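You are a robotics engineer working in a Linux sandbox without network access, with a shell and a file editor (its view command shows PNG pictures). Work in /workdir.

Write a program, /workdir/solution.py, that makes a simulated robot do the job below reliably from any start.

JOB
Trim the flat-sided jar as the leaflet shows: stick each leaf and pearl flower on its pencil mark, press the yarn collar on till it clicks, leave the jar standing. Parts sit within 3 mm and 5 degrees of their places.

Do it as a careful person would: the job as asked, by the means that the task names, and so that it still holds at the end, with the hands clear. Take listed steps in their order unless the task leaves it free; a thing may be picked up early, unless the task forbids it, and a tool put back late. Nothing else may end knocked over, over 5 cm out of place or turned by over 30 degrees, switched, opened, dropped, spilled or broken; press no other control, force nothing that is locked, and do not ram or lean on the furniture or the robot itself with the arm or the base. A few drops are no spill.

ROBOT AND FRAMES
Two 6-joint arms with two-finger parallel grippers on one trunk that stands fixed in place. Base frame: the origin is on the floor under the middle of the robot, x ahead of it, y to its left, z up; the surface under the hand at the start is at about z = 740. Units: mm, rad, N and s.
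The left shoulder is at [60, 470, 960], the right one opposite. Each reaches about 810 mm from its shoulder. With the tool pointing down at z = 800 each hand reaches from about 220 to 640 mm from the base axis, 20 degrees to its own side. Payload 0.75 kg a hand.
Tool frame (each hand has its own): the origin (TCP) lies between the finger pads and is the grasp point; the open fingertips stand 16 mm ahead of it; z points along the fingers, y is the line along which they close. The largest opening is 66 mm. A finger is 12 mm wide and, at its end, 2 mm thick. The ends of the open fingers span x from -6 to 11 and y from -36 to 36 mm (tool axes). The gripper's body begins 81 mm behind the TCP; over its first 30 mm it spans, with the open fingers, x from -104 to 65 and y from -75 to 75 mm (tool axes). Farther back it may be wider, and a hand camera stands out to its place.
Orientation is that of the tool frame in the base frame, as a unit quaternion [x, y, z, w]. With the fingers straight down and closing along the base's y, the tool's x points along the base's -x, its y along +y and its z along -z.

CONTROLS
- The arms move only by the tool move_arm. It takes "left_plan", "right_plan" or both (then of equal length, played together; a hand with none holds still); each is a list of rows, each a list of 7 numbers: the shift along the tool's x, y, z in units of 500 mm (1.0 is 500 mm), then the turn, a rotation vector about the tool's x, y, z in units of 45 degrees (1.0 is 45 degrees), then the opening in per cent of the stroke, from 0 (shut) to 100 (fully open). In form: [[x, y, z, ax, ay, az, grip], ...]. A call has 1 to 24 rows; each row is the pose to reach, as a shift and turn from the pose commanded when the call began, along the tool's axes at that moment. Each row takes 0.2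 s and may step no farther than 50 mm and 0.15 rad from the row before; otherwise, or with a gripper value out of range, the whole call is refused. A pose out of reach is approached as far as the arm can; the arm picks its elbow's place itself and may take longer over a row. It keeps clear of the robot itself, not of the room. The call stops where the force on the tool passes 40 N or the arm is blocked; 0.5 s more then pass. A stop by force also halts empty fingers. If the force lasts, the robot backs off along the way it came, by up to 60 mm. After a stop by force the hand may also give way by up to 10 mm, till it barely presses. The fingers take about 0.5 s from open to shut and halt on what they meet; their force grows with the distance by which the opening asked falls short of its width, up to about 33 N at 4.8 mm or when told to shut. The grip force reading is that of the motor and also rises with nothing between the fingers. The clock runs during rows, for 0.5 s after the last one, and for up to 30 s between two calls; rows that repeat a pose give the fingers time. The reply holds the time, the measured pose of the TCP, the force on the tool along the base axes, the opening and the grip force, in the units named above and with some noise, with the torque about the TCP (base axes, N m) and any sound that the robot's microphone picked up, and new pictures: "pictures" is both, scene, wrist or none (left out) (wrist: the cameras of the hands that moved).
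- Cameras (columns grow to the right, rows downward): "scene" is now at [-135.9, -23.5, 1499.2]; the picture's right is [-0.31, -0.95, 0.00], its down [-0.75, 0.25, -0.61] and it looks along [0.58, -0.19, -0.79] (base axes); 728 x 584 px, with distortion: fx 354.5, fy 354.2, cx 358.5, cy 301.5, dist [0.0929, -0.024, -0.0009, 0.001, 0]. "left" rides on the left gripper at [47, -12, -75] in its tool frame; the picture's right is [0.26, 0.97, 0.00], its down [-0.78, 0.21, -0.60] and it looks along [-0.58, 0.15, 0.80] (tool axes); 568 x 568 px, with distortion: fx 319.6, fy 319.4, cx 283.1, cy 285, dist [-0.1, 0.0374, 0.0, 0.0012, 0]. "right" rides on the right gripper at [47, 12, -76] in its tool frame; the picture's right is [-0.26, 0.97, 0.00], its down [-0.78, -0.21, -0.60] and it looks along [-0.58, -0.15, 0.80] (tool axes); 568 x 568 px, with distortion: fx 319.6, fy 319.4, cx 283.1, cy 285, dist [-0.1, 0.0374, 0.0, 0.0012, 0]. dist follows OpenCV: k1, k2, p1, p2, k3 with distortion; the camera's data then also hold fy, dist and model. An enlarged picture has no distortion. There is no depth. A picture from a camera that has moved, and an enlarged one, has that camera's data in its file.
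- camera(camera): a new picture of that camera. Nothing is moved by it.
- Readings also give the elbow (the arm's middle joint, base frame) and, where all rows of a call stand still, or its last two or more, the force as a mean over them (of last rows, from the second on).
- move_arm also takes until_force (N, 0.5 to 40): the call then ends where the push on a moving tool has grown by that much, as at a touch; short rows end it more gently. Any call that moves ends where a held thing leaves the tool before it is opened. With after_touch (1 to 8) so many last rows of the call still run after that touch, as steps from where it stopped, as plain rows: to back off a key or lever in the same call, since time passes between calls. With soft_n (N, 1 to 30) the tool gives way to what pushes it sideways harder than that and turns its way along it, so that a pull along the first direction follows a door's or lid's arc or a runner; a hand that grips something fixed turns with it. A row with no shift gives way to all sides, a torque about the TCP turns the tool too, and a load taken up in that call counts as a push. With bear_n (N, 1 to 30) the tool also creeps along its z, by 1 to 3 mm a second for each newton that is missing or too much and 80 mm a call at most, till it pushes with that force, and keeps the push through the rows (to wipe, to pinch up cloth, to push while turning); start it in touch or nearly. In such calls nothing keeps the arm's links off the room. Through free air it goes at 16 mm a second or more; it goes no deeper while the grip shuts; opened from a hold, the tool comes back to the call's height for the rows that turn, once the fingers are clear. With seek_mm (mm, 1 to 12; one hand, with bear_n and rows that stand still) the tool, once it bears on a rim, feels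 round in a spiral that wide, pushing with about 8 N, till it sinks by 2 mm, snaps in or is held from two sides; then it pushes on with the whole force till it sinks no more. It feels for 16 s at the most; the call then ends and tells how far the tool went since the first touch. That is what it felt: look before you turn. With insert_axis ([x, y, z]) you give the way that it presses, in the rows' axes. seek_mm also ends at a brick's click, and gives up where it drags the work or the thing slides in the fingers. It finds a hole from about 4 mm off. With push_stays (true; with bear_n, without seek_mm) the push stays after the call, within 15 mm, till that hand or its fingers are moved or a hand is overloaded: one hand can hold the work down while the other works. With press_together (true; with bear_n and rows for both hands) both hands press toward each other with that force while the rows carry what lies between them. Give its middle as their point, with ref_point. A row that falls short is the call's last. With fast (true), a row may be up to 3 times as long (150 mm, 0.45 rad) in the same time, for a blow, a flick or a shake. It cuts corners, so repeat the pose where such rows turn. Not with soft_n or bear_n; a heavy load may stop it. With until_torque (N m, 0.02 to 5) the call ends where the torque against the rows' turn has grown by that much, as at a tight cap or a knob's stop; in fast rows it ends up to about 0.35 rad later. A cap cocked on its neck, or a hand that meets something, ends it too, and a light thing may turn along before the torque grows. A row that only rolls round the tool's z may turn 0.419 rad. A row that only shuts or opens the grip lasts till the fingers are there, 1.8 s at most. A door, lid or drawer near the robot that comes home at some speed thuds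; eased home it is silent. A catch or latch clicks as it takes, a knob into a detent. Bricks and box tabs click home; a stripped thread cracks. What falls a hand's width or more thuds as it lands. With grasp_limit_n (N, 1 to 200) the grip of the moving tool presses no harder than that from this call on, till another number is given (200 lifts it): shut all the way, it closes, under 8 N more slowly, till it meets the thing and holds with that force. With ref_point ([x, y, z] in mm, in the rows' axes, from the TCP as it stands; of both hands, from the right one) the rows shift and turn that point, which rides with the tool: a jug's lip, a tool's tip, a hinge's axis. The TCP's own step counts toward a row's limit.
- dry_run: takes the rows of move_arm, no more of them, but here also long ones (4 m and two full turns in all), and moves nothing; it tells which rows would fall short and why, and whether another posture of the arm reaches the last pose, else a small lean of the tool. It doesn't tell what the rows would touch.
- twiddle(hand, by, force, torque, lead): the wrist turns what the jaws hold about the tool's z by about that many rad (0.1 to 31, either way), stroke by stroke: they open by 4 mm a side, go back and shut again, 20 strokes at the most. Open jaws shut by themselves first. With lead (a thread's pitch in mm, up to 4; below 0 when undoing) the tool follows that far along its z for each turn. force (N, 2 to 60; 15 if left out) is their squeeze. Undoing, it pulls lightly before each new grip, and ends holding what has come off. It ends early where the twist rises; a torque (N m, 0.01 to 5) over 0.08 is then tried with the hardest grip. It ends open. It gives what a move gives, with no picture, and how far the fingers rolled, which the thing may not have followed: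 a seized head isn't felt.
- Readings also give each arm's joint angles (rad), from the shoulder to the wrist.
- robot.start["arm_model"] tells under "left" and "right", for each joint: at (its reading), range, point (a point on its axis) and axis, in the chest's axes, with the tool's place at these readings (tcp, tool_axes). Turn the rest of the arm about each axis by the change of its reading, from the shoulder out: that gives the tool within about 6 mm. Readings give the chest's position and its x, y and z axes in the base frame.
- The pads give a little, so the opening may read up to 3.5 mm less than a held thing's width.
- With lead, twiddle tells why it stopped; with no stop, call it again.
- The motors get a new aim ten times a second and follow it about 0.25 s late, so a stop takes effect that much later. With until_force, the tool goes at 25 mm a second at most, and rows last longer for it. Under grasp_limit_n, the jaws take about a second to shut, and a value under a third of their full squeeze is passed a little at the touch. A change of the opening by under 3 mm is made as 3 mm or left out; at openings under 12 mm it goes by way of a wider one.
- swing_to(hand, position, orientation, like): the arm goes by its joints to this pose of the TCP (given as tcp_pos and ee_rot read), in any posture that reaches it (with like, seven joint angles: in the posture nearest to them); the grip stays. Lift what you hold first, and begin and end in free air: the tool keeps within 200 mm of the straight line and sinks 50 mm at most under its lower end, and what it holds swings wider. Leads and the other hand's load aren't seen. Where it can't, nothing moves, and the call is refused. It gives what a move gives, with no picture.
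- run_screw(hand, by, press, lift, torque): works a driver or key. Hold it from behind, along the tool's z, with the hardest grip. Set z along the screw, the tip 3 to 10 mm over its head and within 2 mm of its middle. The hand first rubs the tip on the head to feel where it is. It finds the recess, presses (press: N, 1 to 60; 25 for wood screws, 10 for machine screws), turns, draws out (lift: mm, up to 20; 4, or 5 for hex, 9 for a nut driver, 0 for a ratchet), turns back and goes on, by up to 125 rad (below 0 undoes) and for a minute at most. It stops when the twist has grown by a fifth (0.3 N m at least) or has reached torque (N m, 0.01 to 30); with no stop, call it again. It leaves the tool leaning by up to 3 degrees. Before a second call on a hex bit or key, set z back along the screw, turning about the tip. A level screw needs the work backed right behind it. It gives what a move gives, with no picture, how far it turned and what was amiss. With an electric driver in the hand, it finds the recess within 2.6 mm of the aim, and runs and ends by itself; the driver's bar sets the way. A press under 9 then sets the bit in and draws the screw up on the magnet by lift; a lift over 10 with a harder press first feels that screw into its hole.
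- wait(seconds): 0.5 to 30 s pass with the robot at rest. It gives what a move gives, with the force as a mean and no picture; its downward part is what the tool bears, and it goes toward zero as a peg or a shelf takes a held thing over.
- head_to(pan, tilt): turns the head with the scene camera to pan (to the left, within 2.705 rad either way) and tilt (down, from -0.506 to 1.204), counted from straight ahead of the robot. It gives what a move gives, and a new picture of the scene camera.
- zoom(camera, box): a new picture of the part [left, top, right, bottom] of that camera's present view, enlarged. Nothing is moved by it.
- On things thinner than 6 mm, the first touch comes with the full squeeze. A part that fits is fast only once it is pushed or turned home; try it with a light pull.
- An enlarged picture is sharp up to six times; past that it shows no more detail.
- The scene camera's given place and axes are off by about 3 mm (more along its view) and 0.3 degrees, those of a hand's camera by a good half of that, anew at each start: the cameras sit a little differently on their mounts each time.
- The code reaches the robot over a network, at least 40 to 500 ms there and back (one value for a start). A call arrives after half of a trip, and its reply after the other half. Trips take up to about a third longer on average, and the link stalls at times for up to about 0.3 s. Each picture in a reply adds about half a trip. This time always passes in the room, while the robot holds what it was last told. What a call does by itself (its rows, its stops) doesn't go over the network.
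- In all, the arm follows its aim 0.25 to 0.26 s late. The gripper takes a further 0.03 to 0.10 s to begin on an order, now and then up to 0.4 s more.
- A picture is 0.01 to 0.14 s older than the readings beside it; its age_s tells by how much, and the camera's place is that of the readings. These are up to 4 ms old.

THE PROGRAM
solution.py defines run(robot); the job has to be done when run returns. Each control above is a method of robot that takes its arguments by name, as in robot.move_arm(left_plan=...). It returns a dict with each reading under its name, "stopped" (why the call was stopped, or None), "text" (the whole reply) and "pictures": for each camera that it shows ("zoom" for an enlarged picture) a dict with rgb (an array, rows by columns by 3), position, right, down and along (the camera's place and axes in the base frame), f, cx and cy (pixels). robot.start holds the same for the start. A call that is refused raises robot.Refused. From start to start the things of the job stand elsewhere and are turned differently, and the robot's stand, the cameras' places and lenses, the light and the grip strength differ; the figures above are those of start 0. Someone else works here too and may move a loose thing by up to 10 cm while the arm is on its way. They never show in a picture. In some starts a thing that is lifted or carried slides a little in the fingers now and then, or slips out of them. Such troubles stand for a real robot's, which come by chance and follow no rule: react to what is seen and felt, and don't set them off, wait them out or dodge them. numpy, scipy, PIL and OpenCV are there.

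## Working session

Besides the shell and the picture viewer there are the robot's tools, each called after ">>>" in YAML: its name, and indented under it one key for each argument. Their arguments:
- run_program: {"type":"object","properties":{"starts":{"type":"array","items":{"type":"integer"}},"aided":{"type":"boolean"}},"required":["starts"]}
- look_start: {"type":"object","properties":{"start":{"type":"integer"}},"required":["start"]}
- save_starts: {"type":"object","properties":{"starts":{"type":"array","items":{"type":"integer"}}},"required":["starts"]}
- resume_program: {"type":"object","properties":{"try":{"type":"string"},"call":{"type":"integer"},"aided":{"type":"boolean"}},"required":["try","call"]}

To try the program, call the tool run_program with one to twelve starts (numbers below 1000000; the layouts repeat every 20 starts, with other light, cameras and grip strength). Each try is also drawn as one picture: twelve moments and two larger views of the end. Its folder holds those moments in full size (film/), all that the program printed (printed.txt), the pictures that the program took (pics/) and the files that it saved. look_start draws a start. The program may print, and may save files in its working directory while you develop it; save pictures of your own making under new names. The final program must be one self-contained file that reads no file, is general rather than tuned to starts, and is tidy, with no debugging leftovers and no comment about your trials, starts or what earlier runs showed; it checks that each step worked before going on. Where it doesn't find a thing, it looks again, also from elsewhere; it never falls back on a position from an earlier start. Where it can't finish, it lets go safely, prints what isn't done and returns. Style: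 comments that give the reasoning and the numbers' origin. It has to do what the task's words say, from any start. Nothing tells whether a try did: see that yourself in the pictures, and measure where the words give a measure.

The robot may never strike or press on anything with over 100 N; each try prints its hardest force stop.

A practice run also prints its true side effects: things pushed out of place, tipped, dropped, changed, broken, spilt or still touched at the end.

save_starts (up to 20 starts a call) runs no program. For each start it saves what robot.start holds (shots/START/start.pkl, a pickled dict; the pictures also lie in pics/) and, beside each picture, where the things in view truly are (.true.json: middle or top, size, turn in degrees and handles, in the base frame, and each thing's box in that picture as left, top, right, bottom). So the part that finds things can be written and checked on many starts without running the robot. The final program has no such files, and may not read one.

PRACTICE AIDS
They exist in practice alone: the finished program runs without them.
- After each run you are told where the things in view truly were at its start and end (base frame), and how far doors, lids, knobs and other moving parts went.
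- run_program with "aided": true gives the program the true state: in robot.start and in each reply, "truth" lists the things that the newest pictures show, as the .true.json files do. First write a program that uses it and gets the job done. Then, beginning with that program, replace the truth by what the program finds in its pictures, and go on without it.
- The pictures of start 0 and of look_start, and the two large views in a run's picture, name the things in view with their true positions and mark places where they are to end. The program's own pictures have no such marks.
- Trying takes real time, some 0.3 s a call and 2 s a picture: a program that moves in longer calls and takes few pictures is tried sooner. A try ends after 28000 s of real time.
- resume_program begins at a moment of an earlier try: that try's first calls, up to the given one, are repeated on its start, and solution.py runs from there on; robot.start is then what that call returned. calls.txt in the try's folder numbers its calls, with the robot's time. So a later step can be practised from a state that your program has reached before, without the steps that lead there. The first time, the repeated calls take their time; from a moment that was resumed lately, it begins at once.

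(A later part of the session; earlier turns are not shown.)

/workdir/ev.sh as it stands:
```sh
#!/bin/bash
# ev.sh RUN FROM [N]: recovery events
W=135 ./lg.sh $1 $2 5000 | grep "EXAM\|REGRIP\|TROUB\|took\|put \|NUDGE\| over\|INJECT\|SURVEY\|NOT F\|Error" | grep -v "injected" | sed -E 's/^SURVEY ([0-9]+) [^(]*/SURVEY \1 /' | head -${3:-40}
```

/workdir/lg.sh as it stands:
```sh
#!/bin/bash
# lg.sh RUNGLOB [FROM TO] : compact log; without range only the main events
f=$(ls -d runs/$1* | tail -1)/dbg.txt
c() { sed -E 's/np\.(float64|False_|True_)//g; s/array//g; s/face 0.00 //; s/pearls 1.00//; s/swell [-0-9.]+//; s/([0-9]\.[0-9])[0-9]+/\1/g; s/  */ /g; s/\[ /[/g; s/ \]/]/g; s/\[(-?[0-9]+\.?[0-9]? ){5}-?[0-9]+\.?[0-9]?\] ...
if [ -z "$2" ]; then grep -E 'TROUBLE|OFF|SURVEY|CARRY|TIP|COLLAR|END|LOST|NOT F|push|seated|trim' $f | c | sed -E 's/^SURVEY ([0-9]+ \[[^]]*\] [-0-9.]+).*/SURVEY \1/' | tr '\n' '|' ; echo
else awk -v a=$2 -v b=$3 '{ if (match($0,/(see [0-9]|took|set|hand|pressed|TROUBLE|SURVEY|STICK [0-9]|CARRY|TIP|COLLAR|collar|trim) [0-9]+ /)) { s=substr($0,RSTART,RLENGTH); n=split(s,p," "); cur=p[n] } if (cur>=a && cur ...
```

```bash
cd /workdir; ./ev.sh 069_start105 40 48 | cut -c1-125
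```

```text
 took 67 8.6 10.8 [3.3 -0.0 17.2] [-3. 2.9 1.7]
INJECT 70 0 [392.6 121.2 874.7]
SURVEY 76 (0, [540.0, 220.0, 767.0]), (1, [461.0, 111.0, 766.0]), (1, [525.0, 92.0, 766.0]), (1, [371.0, 
 EXAMINED 86 left 1 [374.8 124.8 759.8] [0. 0. -1.] 86 0.9 3 [-1.9 0.8]
 REGRIP 86 left lean -51 to 52 [389.1 185.6 769.1] 36 room 4
 over 90 [-0.1 0.2 -0.7] 0.9
 took 93 0.0 27.8 [7.0 -0.0 14.1] [1.6 0.2 5.4]
TROUBLE 94 the fingers did not close on the part alone
SURVEY 109 (0, [539.0, 221.0, 767.0]), (1, [524.0, 93.0, 766.0]), (1, [460.0, 112.0, 766.0]), (2, [446.0,
TROUBLE 130 a part is not where it was
SURVEY 143 (0, [540.0, 220.0, 767.0]), (1, [524.0, 92.0, 766.0]), (1, [461.0, 111.0, 766.0]), (2, [523.0,
 EXAMINED 156 left 1 [453.6 111.0 771.8] [-0. -0. 1.] 73 1.1 3 [-2.1 0.6]
 took 162 8.6 10.8 [2.3 -0.0 15.3] [0.9 0.4 1.8]
 EXAMINED 189 left 1 [514.7 93.0 771.8] [0. 0. 1.] 73 1.0 3 [-4.4 -1.5]
 took 195 9.0 10.8 [4.3 -0.0 16.3] [-2.5 1.7 2.6]
INJECT 198 1 [502.3 87.1 860.6]
SURVEY 211 (0, [537.0, 221.0, 767.0]), (1, [504.0, 70.0, 766.0]), (2, [445.0, -456.0, 766.0]), (2, [524.0
 EXAMINED 220 left 1 [506.6 71.1 759.8] [-0. 0. 1.] 120 1.1 3 [-5.1 -1.1]
 REGRIP 220 left lean 15 to 15 [396.1 174.5 774.3] 36 room 4
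 over 224 [-0.0 0.3 -0.3] 1.0
 took 227 25.6 27.8 [1.0 0. 17.8] [-6.5 6.4 6.5]
 put 229 24.1 [0.2 0.1 1.8]
 EXAMINED 240 left 1 [395.6 176.1 759.8] [-0. -0. 1.] 49 1.0 3 [1.0 -0.3]
 took 247 9.0 10.8 [3.3 -0.0 17.9] [0.7 0.1 8.1]
 EXAMINED 271 left 1 [339.6 -19.8 791.8] [-0. -0. 1.] 156 1.1 3 [0. 0.]
TROUBLE 322 a part is not to be seen
SURVEY 335 (0, [536.0, 221.0, 767.0]), (2, [523.0, -381.0, 766.0]), (2, [446.0, -379.0, 766.0]), (2, [444
TROUBLE 344 a part is not where it was
SURVEY 357 (0, [537.0, 221.0, 767.0]), (2, [445.0, -456.0, 766.0]), (2, [523.0, -382.0, 766.0]), (2, [447
 EXAMINED 379 left 1 [339.2 -19.5 791.8] [0. -0. 1.] 156 1.0 2 [0. 0.]
 REGRIP 379 left lean 0 to 0 [392.7 177.3 774.5] 36 room 4
 over 382 [0.5 0.6 -0.1] 1.0
 took 385 24.5 27.8 [0.1 -0.0 17.1] [-1.4 4.2 4.8]
TROUBLE 386 the left arm fell short: stopped in row 7 (left hand): the held thing left the tool; the commanded pose is now th
SURVEY 400 (0, [537.0, 221.0, 767.0]), (2, [445.0, -456.0, 766.0]), (2, [524.0, -382.0, 766.0]), (2, [447
 EXAMINED 414 left 1 [330.3 -9.8 791.8] [-0. 0. 1.] 115 1.1 3 [0. 0.]
 REGRIP 414 left lean 0 to 0 [394.6 175.7 774.5] 19 room 1.7
 over 417 [-0.8 0.0 -0.5] 1.0
 took 420 8.6 10.8 [3.3 -0.0 16.1] [-2.2 4.1 5.6]
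 put 422 8.6 [0.1 -1.1 2.4]
 EXAMINED 433 left 1 [394.0 176.8 759.8] [-0. -0. 1.] 139 1.0 3 [-2.1 0.6]
 took 439 9.4 10.8 [4.5 -0. 17.1] [0. -0.3 7.4]
INJECT 442 2 [381.9 90.4 858.4]
SURVEY 448 (0, [536.0, 221.0, 767.0]), (1, [398.0, 105.0, 766.0]), (2, [444.0, -456.0, 766.0]), (2, [447.
TROUBLE 457 a part is not where it was
SURVEY 470 (0, [537.0, 221.0, 767.0]), (1, [399.0, 105.0, 766.0]), (2, [447.0, -379.0, 766.0]), (2, [445.
 EXAMINED 479 left 1 [350.1 -1.5 791.8] [0. -0. 1.] 136 1.1 3 [0. 0.]
 took 484 8.6 10.8 [2.8 -0.0 15.3] [1.6 -1.9 5.8]
```

```bash
cd /workdir && ls && wc -l src/*.py && cat mk.sh && cp -r src old/src_069 && cat src/a_geom.py src/b_pic.py
```

```text
D.pkl
an1.py
an2.py
an3.py
an4.py
cam0.py
crop.py
e1.py
e2.py
e3.py
e4.py
e5.py
e6.py
ed.py
ev.sh
exp.txt
kin0.py
lg.sh
lx.sh
m1.txt
m2.txt
mc.py
mk.sh
mk136.py
mm.py
mock.py
mock2.py
mock3.py
mont.py
off.py
old
pics
pl1.py
pr.py
res.py
res2.py
rg.py
rp.py
runs
rx.py
shots
sl.py
solution.py
src
start0
starts.txt
t.py
t2.py
t3.py
t4.py
t_bed.py
t_creep.py
t_ex.py
t_face.py
t_leaf.py
t_smoke.py
xlib.py
xvis.py
    79 src/a_geom.py
   147 src/b_pic.py
   158 src/c_shapes.py
   259 src/c_sight.py
   381 src/d_arm.py
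    49 src/dev.py
   360 src/e_plan.py
   124 src/f_scene.py
   671 src/g_job.py
    48 src/x1.py
    51 src/x10.py
    16 src/x11.py
    25 src/x12.py
    40 src/x13.py
    28 src/x14.py
    41 src/x15.py
    28 src/x16.py
   101 src/x2.py
   117 src/x3.py
   119 src/x4.py
    26 src/x5.py
     2 src/x6.py
    30 src/x7.py
    14 src/x8.py
    26 src/x9.py
    30 src/xh.py
  2970 total
#!/bin/bash
cd /workdir; cat src/[a-w]_*.py src/dev.py src/$1.py > solution.py; python3 -m pyflakes solution.py 2>/dev/null | head; python3 -c "import ast;ast.parse(open('solution.py').read())"
from itertools import combinations, product

import cv2
import numpy as np
from scipy.ndimage import gaussian_filter1d
from scipy.optimize import least_squares
from scipy.spatial import ConvexHull
from scipy.spatial.transform import Rotation

TABLE = 740.0
LEVELS = TABLE + np.array([0, 18, 30, 50])
DOWN = np.diag([-1.0, 1.0, -1.0])


def skew(v):
    return np.array([[0, -v[2], v[1]], [v[2], 0, -v[0]], [-v[1], v[0], 0]])


def turn(w):
    return cv2.Rodrigues(np.asarray(w, float))[0]


def rotvec(R):
    return Rotation.from_matrix(R).as_rotvec()


def rot_x(deg):
    return turn([np.radians(deg), 0, 0])


def rot_y(deg):
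    return turn([0, np.radians(deg), 0])


def rot_z(deg):
    return turn([0, 0, np.radians(deg)])


def pose(R=np.eye(3), p=(0, 0, 0)):
    T = np.eye(4)
    T[:3, :3], T[:3, 3] = R, p
    return T


def shift(x, y, z):
    return pose(p=(x, y, z))


def inv(T):
    return pose(T[:3, :3].T, -T[:3, :3].T @ T[:3, 3])


def apply(T, points):
    return np.asarray(points, float) @ T[:3, :3].T + T[:3, 3]


def gap(A, B):
    """Shift and rotation vector that lead from pose A to pose B, in base axes."""
    return np.r_[B[:3, 3] - A[:3, 3], rotvec(B[:3, :3] @ A[:3, :3].T)]


def between(A, B, f):
    d = gap(A, B) * f
    return pose(turn(d[3:]) @ A[:3, :3], A[:3, 3] + d[:3])


def heading(T):
    """Direction of a frame's x axis seen from above, in degrees."""
    return np.degrees(np.arctan2(T[1, 0], T[0, 0]))


def wrap(deg, period=360):
    return (deg + period / 2) % period - period / 2


def norm(v):
    return float(np.linalg.norm(v))


class Picture:
    """A picture with its lens and the camera's pose in the base frame."""

    def __init__(self, data, cast=0.0):
        self.rgb = np.asarray(data['rgb'])
        self.f = np.array([data['f'], data.get('fy', data['f'])])
        self.c = np.array([data['cx'], data['cy']])
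        self.dist = np.array(data.get('dist', np.zeros(5)), float)
        axes = np.array([data['right'], data['down'], data['along']]).T
        self.T = pose(Rotation.from_matrix(axes).as_matrix(), data['position'])
        self.size = np.array(self.rgb.shape[1::-1])
        self.clear = np.ones(self.rgb.shape[:2], np.float32)
        self.cast, self.blurred = cast, {}

    def pixels(self, points):
        """Pixels of points given in the camera's frame (OpenCV lens model)."""
        x, y = np.moveaxis(points[..., :2] / np.maximum(points[..., 2:], 1), -1, 0)
        k1, k2, p1, p2, k3 = self.dist
        r = np.minimum(x * x + y * y, 3)
        g = 1 + r * (k1 + r * (k2 + r * k3))
        bent = [x * g + 2 * p1 * x * y + p2 * (r + 2 * x * x), y * g + p1 * (r + 2 * y * y) + 2 * p2 * x * y]
        return np.stack(bent, -1) * self.f + self.c

    def project(self, points):
        return self.pixels(apply(inv(self.T), points))

    def inside(self, uv, margin=2):
        return ((uv > margin) & (uv < self.size - 1 - margin)).all(-1)

    def shows(self, uv):
        return self.inside(uv, 0) & (sample(self.clear, uv) > 0.5)

    def hide(self, points):
        cv2.fillConvexPoly(self.clear, cv2.convexHull(self.project(points).astype(np.int32)), 0)

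    def grain(self, point):
        """The size of a pixel at this point, in mm."""
        return norm(point - self.T[:3, 3]) / self.f[0]

    def tints(self, point, blur):
        """Blueness, greenness and lightness as logarithms, so that the light's strength drops out of differences."""
        key = round(2 * np.log2(max(blur / self.grain(point), 0.5)))
        if key not in self.blurred:
            r, g, b = cv2.split(np.log(self.rgb.astype(np.float32) + 8))
            self.blurred[key] = cv2.GaussianBlur(cv2.merge([b - r - self.cast, 2 * g - r - b, (r + g + b) / 3]), (0, 0), 2 ** (key / 2))
        return self.blurred[key]

    def grey_cast(self):
        """The blueness that this camera and light give to grey things, such as the table and the leaflet."""
        r, _, b = np.log(self.rgb.reshape(-1, 3).T + 8.0)
        grey = (abs(b - r) < 0.3) & (r > np.median(r))
        return float(np.median((b - r)[grey])) if grey.any() else 0.0

    def box(self, points, margin):
        """The box to enlarge so that it holds the points; no smaller than the sixth up to which it is sharp."""
        points = np.reshape(points, (-1, 3))
        uv = self.project(points)
        half = np.ptp(uv, axis=0) / 2 + margin * self.f / norm(points.mean(0) - self.T[:3, 3])
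        half = (self.size - 2) * np.clip((half / self.size).max(), 1 / 12, 1 / 2)
        middle = np.clip((uv.min(0) + uv.max(0)) / 2, half, self.size - 1 - half)
        return [int(b) for b in (*(middle - half), *(middle + half))]


def sample(image, uv):
    uv = uv.astype(np.float32)
    return cv2.remap(image, uv[..., 0], uv[..., 1], cv2.INTER_LINEAR, borderMode=cv2.BORDER_REPLICATE)


def on_plane(C, rays):
    """Where rays (camera frame) meet the plane z = 0 of the frame C, in that frame."""
    back = inv(C)
    d = rays @ back[:3, :3].T
    return back[:3, 3] - d * (back[2, 3] / d[..., 2:])


FINGER_EDGES = [((0, -0.05, 16), (1, 0, 0), (0, 7.5), (0, -1, 0)),
                ((-1.06, -0.1, 16), (-0.357, 0.101, -1), (2, 22), (-1, -1, 0)),
                ((8.74, 2.11, 16), (0.205, 0.442, -1), (1.5, 10), (1, 0, 0))]


def finger_outline(picture, mount, opening):
    """Pixels on the fingertips' outline and its outward normals there."""
    rows = []
    for side in (-1, 1):
        for start, way, span, out in FINGER_EDGES:
            for t in np.linspace(*span, 8):
                p = np.add(start, np.multiply(way, t)) + [0, opening / 2, 0]
                rows.append(np.array([p, p + np.multiply(way, 0.1), p + np.multiply(out, 0.1)]) * [1, side, 1])
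    uv, along, outward = np.moveaxis(picture.pixels(apply(inv(mount), np.array(rows))), 1, 0)
    normal = (along - uv)[:, ::-1] * [1, -1]
    normal /= np.linalg.norm(normal, axis=1)[:, None]
    return uv, normal * np.sign(((outward - uv) * normal).sum(1))[:, None]


def between_fingers(picture, mount, opening):
    """A mask of the part of a hand's picture that its fingers leave free, with 0.4 mm to spare."""
    clear = np.ones(picture.rgb.shape[:2], np.uint8)
    (far, far_way), (near, near_way) = [np.array(edge[:2]) for edge in FINGER_EDGES[1:]]
    corners = np.array([far + [-0.7, -0.3, 0.4], near + [0.3, -2.5, 0.4], near + 22 * near_way + [0.4, -0.4, 0],
                        near + 70 * near_way, (0, 100, -50), (-25, 100, -50), far + 70 * far_way - [0.5, 0, 0]])
    for side in (-1, 1):
        points = apply(inv(mount), (corners + [0, opening / 2, 0]) * [1, side, 1])
        uv = points[:, :2] / np.maximum(points[:, 2:], 5) * picture.f + picture.c
        cv2.fillConvexPoly(clear, cv2.convexHull(uv.astype(np.int32)), 0)
    return clear.astype(np.float32)


def fit_mount(views, mount):
    """The camera's true pose on the gripper, from (picture, opening) views of the dark fingertips."""
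    images = [cv2.GaussianBlur(np.log(p.rgb.astype(np.float32).sum(2) + 20), (0, 0), 0.8) for p, _ in views]
    spread = np.r_[2, 2, 6, 0.004, 0.004, 0.004]

    def moved(x):
        return mount @ pose(turn(x[3:]), x[:3])

    def darkness(x):
        total = 0
        for (picture, opening), image in zip(views, images):
            uv, normal = finger_outline(picture, moved(x), opening)
            sides = sample(image, uv[:, None] + np.array([-4, 4])[:, None] * normal[:, None])
            total += np.clip(sides[:, 1] - sides[:, 0], 0, 0.4).mean()
        return total

    grid = [np.r_[a, b, c, 0, 0, 0] for a in np.arange(-4.5, 5, 1.5) for b in np.arange(-4.5, 5, 1.5)
            for c in np.arange(-12, 13, 3)]
    x = max(grid, key=darkness)
    for reach in (12, 6, 3):
        found = []
        for (picture, opening), image in zip(views, images):
            uv, normal = finger_outline(picture, moved(x), opening)
            t = np.arange(-reach - 1, reach + 1.01, 0.1)
            level = sample(np.exp(image), uv[:, None] + t[:, None] * normal[:, None])
            rise = level[:, 20:] - level[:, :-20]
            seen = (rise.max(1) > 0.15 * level[:, 0]) & picture.inside(uv, reach + 2)
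            found.append((uv + t[rise.argmax(1) + 10, None] * normal, seen))

        def misses(x):
            out = []
            for (picture, opening), (edge, seen) in zip(views, found):
                uv, normal = finger_outline(picture, moved(x), opening)
                out.append(((edge - uv) * normal).sum(1)[seen])
            return np.concatenate(out)

        x = least_squares(lambda x: np.r_[misses(x) / 0.5, x / spread], x, x_scale=spread, loss='soft_l1').x
    return moved(x), (abs(misses(x)) < 1).sum() / (48 * len(views))
```

```bash
cd /workdir && cat src/c_shapes.py src/c_sight.py
```

```text
BLUE, NAVY, PALE, WOOD, LINE = range(5)
MARKS = [pose(rot_z(angle), (u, v, 0)) for u, v, angle in [(-19.5, 80, 112), (0, 83, 90), (19.5, 80, 68), (-16.5, 44, 90),
                                                           (16.5, 44, 90), (-16.5, 19, 90), (16.5, 19, 90)]]
NECK = np.array([0, 122.0, -25])


def ring(radius, z, n=24):
    t = np.arange(n) * 2 * np.pi / n
    return np.c_[radius * np.cos(t), radius * np.sin(t), np.full(n, z)]


def rounded(half_x, half_y, radius, z):
    t = np.radians((np.arange(4)[:, None] * 90 + np.linspace(0, 90, 5)).ravel())
    corner = np.repeat([(1, 1), (-1, 1), (-1, -1), (1, -1)], 5, axis=0) * [half_x - radius, half_y - radius]
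    return np.c_[corner + radius * np.c_[np.cos(t), np.sin(t)], np.full(20, z)]


def lens(half_length, half_width, z):
    """A leaf shape of two arcs, long along x."""
    r = (half_length ** 2 + half_width ** 2) / (2 * half_width)
    t = np.linspace(-1, 1, 13)[:-1] * np.arcsin(half_length / r)
    arc = np.c_[-r * np.sin(t), r * np.cos(t) - r + half_width, np.full(12, z)]
    return np.vstack([arc, arc * [-1, -1, 1]])


def along(loop, n, kind, spread, on_face=False):
    """n edge points on a closed line that has the thing on its left: rows of point, direction, kind and error in mm."""
    sides = np.roll(loop, -1, 0) - loop
    lengths = np.linalg.norm(sides, axis=1) + 1e-9
    ends = np.cumsum(lengths)
    s = (np.arange(n) + 0.5) / n * ends[-1]
    i = np.searchsorted(ends, s)
    ways = sides[i] / lengths[i, None]
    return np.c_[loop[i] + ways * (s - ends[i] + lengths[i])[:, None], ways, np.tile([kind, spread, on_face], (n, 1))]


def flatten(points, eye):
    """The points as an eye sees them, in a picture whose axes turn the same way as x and y do from above."""
    z = eye - points.mean(0)
    x = np.cross([0.3, 0.5, 0.1], z)
    axes = np.array([x, np.cross(z, x), z])
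    seen = (points - eye) @ (axes / np.linalg.norm(axes, axis=1)[:, None]).T
    return (-1000 * seen[:, :2] / seen[:, 2:]).astype(np.float32)


def silhouette(cloud, eye):
    return cloud[cv2.convexHull(flatten(cloud, eye), returnPoints=False)[:, 0]]


class Shape:
    """A convex thing: its points, the colour inside its outline, and the size in mm of a step in searching for it."""

    def __init__(self, cloud, kind=None, cell=None, spread=None, period=180):
        self.cloud, self.kind, self.cell, self.spread, self.period = cloud, kind, cell, spread, period
        self.middle = (cloud.min(0) + cloud.max(0)) / 2
        self.radius = np.linalg.norm(cloud - self.middle, axis=1).max()
        self.planes = np.unique(ConvexHull(cloud).equations.round(4), axis=0)

    def distance(self, T, points):
        """How far points are at least from the thing when it is at T; below 0 inside it."""
        return (apply(inv(T), points) @ self.planes[:, :3].T + self.planes[:, 3]).max(-1)

    def posed(self, R, middle):
        return pose(R, middle) @ shift(*-self.middle)

    def turned_over(self, T):
        return T @ self.posed(rot_x(180), self.middle)

    def edges(self, eye):
        return along(silhouette(self.cloud, eye), 48, self.kind, self.spread)


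class Leaf(Shape):
    def __init__(self):
        super().__init__(np.vstack([lens(13.9, 5.4, 4), lens(13.9, 5.4, 0.3)]), NAVY, 0.6, 0.25)

    def edges(self, eye):
        """The glossy wall mirrors what is around it, unless it is seen from the side."""
        face = self.cloud[:24] if eye[2] > 0 else self.cloud[24:]
        return along(silhouette(face if abs(eye[2]) > 0.85 * norm(eye) else self.cloud, eye), 48, NAVY, self.spread)


class Collar(Shape):
    def __init__(self):
        super().__init__(np.vstack([ring(25.2, -7), ring(25.2, 7), ring(24, 8), ring(24, -8)]), BLUE, 1.0, 0.3, 30)

    def edges(self, eye):
        """The outline, and that of the hole as far as one can see through it."""
        rims = [ring(21.3, z * np.sign(eye[2])) for z in (6.5, -6.5)]
        found = [super().edges(eye)]
        for rim, other in (rims, rims[::-1]):
            rows = along(rim[::-1] if eye[2] > 0 else rim, 28, BLUE, 0.4)
            flat = flatten(np.vstack([other, rows[:, :3]]), eye)
            found.append(rows[[cv2.pointPolygonTest(flat[:24], tuple(p), False) > 0 for p in flat[24:].tolist()]])
        return np.vstack(found)


class Jar(Shape):
    UPRIGHT = pose(rot_x(-90), (0, 0, -25))

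    def __init__(self):
        levels = [(0, 3), (3, 0), (59, 0), (106, 0), (112, 5)]
        super().__init__(apply(self.UPRIGHT, np.vstack([rounded(38 - i, 25 - i, 9.5 - i, v) for v, i in levels])),
                         BLUE, 1.6, 0.6)
        self.stuck, self.neck = {}, 42.0

    def edges(self, eye):
        """The outline, the near side of the border between blue and white, and the marks that are still bare."""
        outline = along(silhouette(self.cloud, eye), 72, BLUE, self.spread)
        sight = eye - outline[:, :3]
        outline = outline[np.linalg.norm(np.cross(outline[:, 3:6], sight), axis=1) > 0.3 * np.linalg.norm(sight, axis=1)]
        outline[outline[:, 1] > 59, 6] = PALE
        found, borders = [outline], [rounded(38, 25, 9.5, 59.1)[::-1]]
        if eye[1] < -40:
            found, borders = [outline[outline[:, 1] > 2]], borders + [rounded(35, 22, 6.5, 0)]
        for loop in borders:
            border = along(apply(self.UPRIGHT, loop), 60, BLUE, 0.5)
            sight = eye - border[:, :3]
            outward = np.cross([0, 1, 0], border[:, 3:6]) * (1 if border[0, 1] > 1 else -1)
            found.append(border[(outward * sight).sum(1) > 0.2 * np.linalg.norm(sight, axis=1)])
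        if eye[2] > 0.3 * norm(eye - self.middle):
            for k, (mark, part) in enumerate(zip(MARKS, PARTS)):
                if k in self.stuck:
                    found.append(along(silhouette(apply(self.stuck[k], part.cloud), eye), 24, part.kind, 0.4, True))
                else:
                    line = lens(12.6, 4.73, 0) if part is LEAF else ring(5.7, 0)
                    found.append(along(apply(mark, line), 24, LINE, 0.12, True))
        return np.vstack(found)


LEAF = Leaf()
FLOWER = Shape(np.vstack([ring(7.6, 0), ring(7.6, 1), ring(6.6, 4), ring(4.5, 5.6)]), PALE, 0.6, 0.3, 72)
BOARD = Shape(np.vstack([rounded(100, 120, 8, z) for z in (0, 18)]), WOOD, 5.0, 1.0)
LEAFLET = Shape(np.array([(x, y, z) for y in (-210.0, 210) for x, z in ((0, 0), (143, 265), (145, 265))]), PALE, 4.0, 1.5)
COLLAR = Collar()
PARTS = [LEAF] * 3 + [FLOWER] * 4
POSTS = {part: Shape(np.vstack([rounded(half, 3.8, 1, z) for z in (0, -12)])) for part, half in ((LEAF, 9.5), (FLOWER, 3.8))}
JAR_NECK = Shape(apply(Jar.UPRIGHT, np.vstack([ring(21, v) for v in (110, 129)])))


def attitudes(shape, step):
    """Turns that cover the ways in which a fallen thing can lie, lean or stand, with headings `step` degrees apart."""
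    if shape is LEAF:
        return [rot_z(h) @ rot_y(pitch) @ rot_x(roll) for pitch in (0, -25, 25, -55, 55) for roll in (0, 90, -45, 45)
                for h in range(0, 180, step)]
    tilts = (20, 40, 65, 90) + (115, 145) * (shape is FLOWER)
    return [np.eye(3), rot_x(180)] + [rot_z(h) @ rot_y(tilt) for tilt in tilts for h in range(0, 360, 2 * step)]


def standing(x, y, yaw):
    R = rot_z(yaw) @ rot_x(90)
    return pose(R, np.array([x, y, TABLE]) + 25 * R[:, 2])


def lying(x, y, yaw):
    return pose(rot_z(yaw), (x, y, TABLE + 50))


WIDE, NARROW = (4, 2.5, 1.5, 1, 0.7), (2.5, 1.5, 1, 0.7)


def ramp(x, low, high):
    return np.clip((x - low) / (high - low), 0, 1)


def likeness(kind, tints):
    blue, green, light = np.moveaxis(tints, -1, 0)
    if kind == BLUE:
        return ramp(blue, 0.1, 0.3)
    if kind == NAVY:
        return ramp(blue, 0.1, 0.35) * ramp(green - 0.25 * blue, 0.15, 0.0)
    if kind == WOOD:
        return ramp(blue, -0.2, -0.35) * ramp(green, 0.5, 0.3)
    return ramp(abs(blue), 0.4, 0.25) * ramp(green, -0.25, -0.12) * ramp(light, 3.9, 4.2)


def contrast(kind, inner, outer):
    """How strongly two sides differ where the inner one has the thing's colour. Shadows count less than hues."""
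    return np.sqrt((inner - outer) ** 2 @ np.float32([1, 0.5, 0.4])) * likeness(kind, inner)


def edges_in(picture, shape, T):
    """A shape's edge points in the base frame, their outward normals across the line of sight, kinds and errors."""
    eye = picture.T[:3, 3]
    rows = shape.edges(apply(inv(T), eye))
    points = apply(T, rows[:, :3])
    normals = np.cross(rows[:, 3:6] @ T[:3, :3].T, eye - points)
    return points, normals / np.linalg.norm(normals, axis=1)[:, None], rows[:, 6], rows[:, 7], rows[:, 8] > 0


def slide(picture, shape, guesses, reach):
    """Slides each guessed pose level over the picture by up to `reach`: a map for each of how well its edges fit."""
    middle = apply(guesses[0], shape.middle)
    plane = inv(picture.T) @ shift(*middle)
    cell, m = shape.cell, int(reach / shape.cell)
    outlines = []
    for T in guesses:
        points, normals, kinds, _, _ = edges_in(picture, shape, T)
        a, b = (on_plane(plane, apply(inv(picture.T), p))[:, :2] for p in (points, points + 0.1 * normals))
        ways = np.round(np.arctan2(*(b - a).T[::-1]) * 8 / np.pi) % 16
        outlines.append(np.round(np.c_[a / cell, ways, kinds]).astype(int)[kinds != LINE])
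    n = m + min(max(abs(o[:, :2]).max() for o in outlines), 150) + 2
    X, Y = np.meshgrid(*[np.arange(-n, n + 1.0)] * 2)
    uv = picture.project(middle + np.dstack([X, Y, 0 * X]) * cell)
    flat, clear = sample(picture.tints(middle, 0.5 * cell), uv), picture.shows(uv).astype(np.float32)
    maps = {}
    for way, kind in {tuple(row) for o in outlines for row in o[:, 2:]}:
        step = 1.6 * np.array([np.cos(way * np.pi / 8), np.sin(way * np.pi / 8)])
        inner, outer = (sample(flat, np.dstack([X, Y]) + n + side * step) for side in (-1, 1))
        strength = contrast(kind, inner, outer)
        maps[way, kind] = np.where(clear, strength / (strength + 0.3), 0.15)
    return np.array([sum(maps[way, kind][n + y - m:n + y + m + 1, n + x - m:n + x + m + 1]
                         for x, y, way, kind in o if max(abs(x), abs(y)) <= n - m) / len(o) + np.zeros((2 * m + 1,) * 2, np.float32)
                     for o in outlines])


def search(picture, shape, guesses, reach):
    """The best (score, pose) at each good place within `reach` of the guesses, the best place first."""
    scores, cell = slide(picture, shape, guesses, reach), shape.cell
    best, apart, m = scores.max(0), 2 * int(0.5 * shape.radius / cell) + 1, scores.shape[1] // 2
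    peaks = np.argwhere((best == cv2.dilate(best, np.ones((apart, apart)))) & (best > 0.2))
    return sorted(((best[y, x], shift((x - m) * cell, (y - m) * cell, 0) @ guesses[scores[:, y, x].argmax()])
                   for y, x in peaks), key=lambda found: -found[0])


def measure(picture, shape, T, width):
    """Looks `width` mm to both sides of each edge point for the true edge, or pencil line, in the picture."""
    points, normals, kinds, spreads, face = edges_in(picture, shape, T)
    offsets, found, visible = np.zeros(len(points)), np.zeros(len(points), bool), np.zeros(len(points), bool)
    for kind, fine in set(zip(kinds, face)):
        if fine and width > 4.5:
            continue
        rows = np.flatnonzero((kinds == kind) & (face == fine))
        side = max(0.7 if fine else 0.35 * width, 0.4, 1.5 * picture.grain(T[:3, 3]))
        t = np.linspace(-1, 1, 41) * (min(width, 2.5) if fine else width)
        uv = [picture.project(points[rows, None] + (t + s)[:, None] * normals[rows, None]) for s in (-side, 0, side)]
        inner, on, outer = (sample(picture.tints(T[:3, 3], 0.15 if kind == LINE else 0.4 * side), u) for u in uv)
        if kind == LINE:
            strength = np.minimum(inner, outer)[..., 2] - on[..., 2]
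        else:
            strength = contrast(kind, inner, outer)
        shown = picture.shows(uv[0]) & picture.shows(uv[2])
        strength = gaussian_filter1d(strength * shown, 1.5, axis=1)
        j = (strength * (1 - 0.3 * (t / t[-1]) ** 2)).argmax(1)
        top = strength[np.arange(len(rows)), j, None]
        weights = np.maximum(strength - 0.6 * top, 0) * (abs(t - t[j, None]) < 1.2 * side) + 1e-9
        offsets[rows] = weights @ t / weights.sum(1)
        visible[rows] = shown[:, 14:27].all(1)
        found[rows] = visible[rows] & (top[:, 0] > (0.05 if kind == LINE else 0.1)) & (j > 0) & (j < 40)
    return points, normals, kinds, spreads, face, offsets, found, visible


def facing(picture, T):
    """The cosine of the angle at which the camera sees the z side of a frame."""
    eye = apply(inv(T), picture.T[:3, 3])
    return eye[2] / norm(eye)


def petal_turn(picture, T):
    """By how many degrees a flower's pearls are turned from its x axis: they are lighter than the gaps between."""
    points = np.array([ring(r, 4, 60) for r in (3.5, 4.5, 5.5)])
    uv = picture.project(apply(T, points))
    light, shown = sample(picture.tints(T[:3, 3], 0.3), uv)[..., 2], picture.shows(uv)
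    light = (light - gaussian_filter1d(light, 5, mode='wrap')) * shown
    wave = (light * np.exp(5j * np.arctan2(points[..., 1], points[..., 0]))).sum() / max(shown.sum(), 1)
    return np.degrees(np.angle(wave)) / 5, abs(wave)


def glitter(picture, T):
    """The fine pattern of light and dark on the face of a leaf, in steps of 0.3 mm."""
    x, y = np.meshgrid(np.arange(-9, 9.1, 0.3), np.arange(-3.3, 3.4, 0.3))
    light = sample(picture.tints(T[:3, 3], 0.2), picture.project(apply(T, np.dstack([x, y, 0 * x + 4]))))[..., 2]
    return light - cv2.GaussianBlur(light, (0, 0), 5)


def alike(pattern, other):
    """The correlation of two such patterns, either end first and shifted by up to 0.9 mm."""
    return max(cv2.matchTemplate(pattern, np.ascontiguousarray(other[3:-3, 3:-3][::way, ::way]), cv2.TM_CCOEFF_NORMED).max()
               for way in (1, -1))


class Fit:
    """The pose near a guess at which a shape's edges lie on those in the pictures.

    `spread` says how far the guess may be off: a shift of the shape's middle and a turn about it, in base axes.
    """

    def __init__(self, pictures, shape, guess, spread, widths=WIDE):
        self.shape, self.T = shape, guess
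        spread, swell = np.r_[spread, 0.5 * shape.spread], 0.0
        for width in shape.cell * np.array(widths):
            points, normals, kinds, errors, face, offsets, found, visible = (
                np.concatenate(part) for part in zip(*[measure(p, shape, self.T, width) for p in pictures]))
            before, middle = self.T, apply(self.T, shape.middle)
            H = np.c_[normals, np.cross(points - middle, normals), kinds != LINE]
            gone = np.r_[gap(guess @ shift(*shape.middle), before @ shift(*shape.middle)), 0]
            errors = np.maximum(errors, np.where(face, 0.35, 0.25) * (width - shape.cell))
            x = np.r_[np.zeros(6), swell]
            for scale in (6, 4, 3, 2, 2, 2):
                weights = found / errors ** 2 / (1 + ((offsets - H @ x) / (scale * errors)) ** 2) ** 2 / 3
                information, pull = H.T @ (weights[:, None] * H), H.T @ (weights * offsets)
                x = np.linalg.solve(information + np.diag(spread ** -2), pull - gone / spread ** 2)
            swell = x[6]
            self.T = shift(*x[:3]) @ about(before, middle, turn(x[3:6]))
        hits = found & (abs(offsets - H @ x) < 2 * errors + 0.1)
        self.share, self.face = (hits[rows].sum() / max(visible[rows].sum(), 20) for rows in (~face, face))
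        self.face_shown = visible[face].sum() >= 20
        self.swell = swell
        loose = np.r_[50, 50, 50, 0.5, 0.5, 0.5, spread[6]] ** -2
        self.covariance = np.linalg.inv(information + np.diag(loose))[:6, :6]
        self.pearls = 1.0
        if shape in PARTS:
            ray = self.T[:3, 3] - pictures[-1].T[:3, 3]
            self.covariance[:3, :3] += np.outer(ray, ray) * 0.05 ** 2
        if shape is FLOWER and facing(pictures[-1], self.T) > 0.3:
            angle, self.pearls = petal_turn(pictures[-1], self.T)
            self.T = self.T @ pose(rot_z(angle))
            self.covariance[5] = self.covariance[:, 5] = 0
            self.covariance[5, 5] = 0.02 ** 2

    @property
    def good(self):
        if self.face_shown:
            return self.face > 0.55 and self.share > 0.45
        return self.share > 0.7 and self.pearls > 0.015


def about(T, point, R):
    """The pose T turned by R about a point."""
    return shift(*point) @ pose(R) @ shift(*-point) @ T


def spun(T, shape, angles):
    return [about(T, apply(T, shape.middle), rot_z(angle)) for angle in angles]


def unsure(picture, shape, guesses):
    """More guesses, for a camera that may be rolled by 8 degrees and 15 mm nearer or farther than it is thought."""
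    middle = apply(guesses[0], shape.middle)
    ray = (middle - picture.T[:3, 3]) / norm(middle - picture.T[:3, 3])
    return [shift(*ray * depth) @ about(T, middle, turn(ray * np.radians(roll)))
            for T in guesses for depth in (0, -13, 13) for roll in (0, -4, 4, -8, 8)]


def scan(picture, shape, guesses, middle, half, tile):
    """Searches a rectangle tile by tile, since a thing's outline changes with the direction it is seen from."""
    found = []
    xs, ys = (m + (np.arange(n) - (n - 1) / 2) * 2 * h / n
              for m, h in zip(middle, half) for n in [int(np.ceil(2 * h / tile))])
    for x in xs:
        for y in ys:
            there = [shift(*np.r_[(x, y) - apply(T, shape.middle)[:2], 0]) @ T for T in guesses]
            if picture.inside(picture.project(apply(there[0], shape.middle)), -tile / 2 / picture.grain(there[0][:3, 3])):
                found += search(picture, shape, there, 0.55 * tile)
    distinct = []
    for score, T in sorted(found, key=lambda found: -found[0]):
        if all(norm(apply(T, shape.middle) - apply(other, shape.middle)) > 0.7 * shape.radius for _, other in distinct):
            distinct.append((score, T))
    return distinct


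def best_fit(picture, shape, guess, spread, searches):
    fits = [Fit([picture], shape, guess, spread, widths) for widths in searches]
    return max((fit for fit in fits if fit.good), key=lambda fit: fit.share + fit.face, default=None)


def recognise(picture, shape, expected, spread, reach, others=()):
    """The fit of a shape that is within about `spread` (shift and turn) and at most `reach` of a pose; or None."""
    loose = 2 * spread + [2, 2, 0, 0, 0, 0.1]
    big = isinstance(shape, Jar)
    fit = big and reach < 25 and best_fit(picture, shape, expected, loose, [WIDE, NARROW])
    if fit:
        return fit
    angles = np.arange(-90, 90, 7.5)
    guesses = spun(expected, shape, [0] if shape is FLOWER else angles[abs(angles) < 8 + 170 * spread[5]])
    if big and norm(spread[3:5]) > 0.025:
        guesses = unsure(picture, shape, [expected])
    found = [T for _, T in search(picture, shape, guesses, reach) if all(norm(gap(T, other)[:2]) > 7 for other in others)]
    fits = (best_fit(picture, shape, T, loose, [(6, *WIDE), NARROW] if big else [WIDE]) for T in found[:3])
    return next((fit for fit in fits if fit), None)


def crossing(sights, near):
    """Where lines of sight (picture, point on the line) cross, or `near` as far as they leave that open; and the
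    widest miss."""
    lines = [(point, point - picture.T[:3, 3]) for picture, point in sights]
    lines = [(point, np.eye(3) - np.outer(way, way) / (way @ way)) for point, way in lines]
    middle = near + np.linalg.solve(sum(A for _, A in lines) + 0.002 * np.eye(3), sum(A @ (point - near) for point, A in lines))
    return middle, max(norm(A @ (middle - point)) for point, A in lines)


def fit_freely(pictures, shape, middle):
    """The pose of a thing that may be turned any way, from pictures that agree on its middle, and a mark for it: the
    share of its edges that fit. Slanted outlines tell little about a small thing's tilt, so it counts for much if
    the steepest view shows it flat. Nearly all things touch one of the levels."""
    guesses = [shape.posed(R, middle) for R in attitudes(shape, 10)]
    order = np.argsort(-sum(slide(picture, shape, guesses, 2.5 * shape.cell).max((1, 2)) for picture in pictures))
    flat = [i for i in order if abs(guesses[i][2, 2]) > 0.999]
    above = Fit(pictures[:1], shape, guesses[flat[0]], [3, 3, 1, 1e-4, 1e-4, 0.3])
    bonus = 0.25 if above.share > 0.85 and abs(facing(pictures[0], above.T)) > 0.92 else 0.05
    options = []
    for guess, slack, bonus in [(above.T, 1e-4, bonus)] + [(guesses[i], 0.3, 0) for i in order[:3]]:
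        fit = Fit(pictures, shape, guess, [3, 3, 3, slack, slack, 0.3])
        sink = min(LEVELS - apply(fit.T, shape.cloud)[:, 2].min(), key=abs)
        dbg('     option', fit.T[:3, 2], f'{sink:.1f} {fit.share:.2f} {above.share:.2f}')
        options.append((fit.share + bonus, shift(0, 0, sink) @ fit.T) if abs(sink) < 5 else (fit.share + bonus - 0.1, fit.T))
    return max(options, key=lambda option: option[0])


def mottling(picture, T):
    """How unevenly light the top of a flower is round its middle, leaving out the even slope of a shadow."""
    points = np.array([ring(r, 5.6, 30) for r in (1, 2, 3)])
    light = sample(picture.tints(T[:3, 3], 0.3), picture.project(apply(T, points)))[..., 2].ravel()
    plane = points.reshape(-1, 3)
    return (light - plane @ np.linalg.lstsq(plane, light, rcond=None)[0]).std()
```

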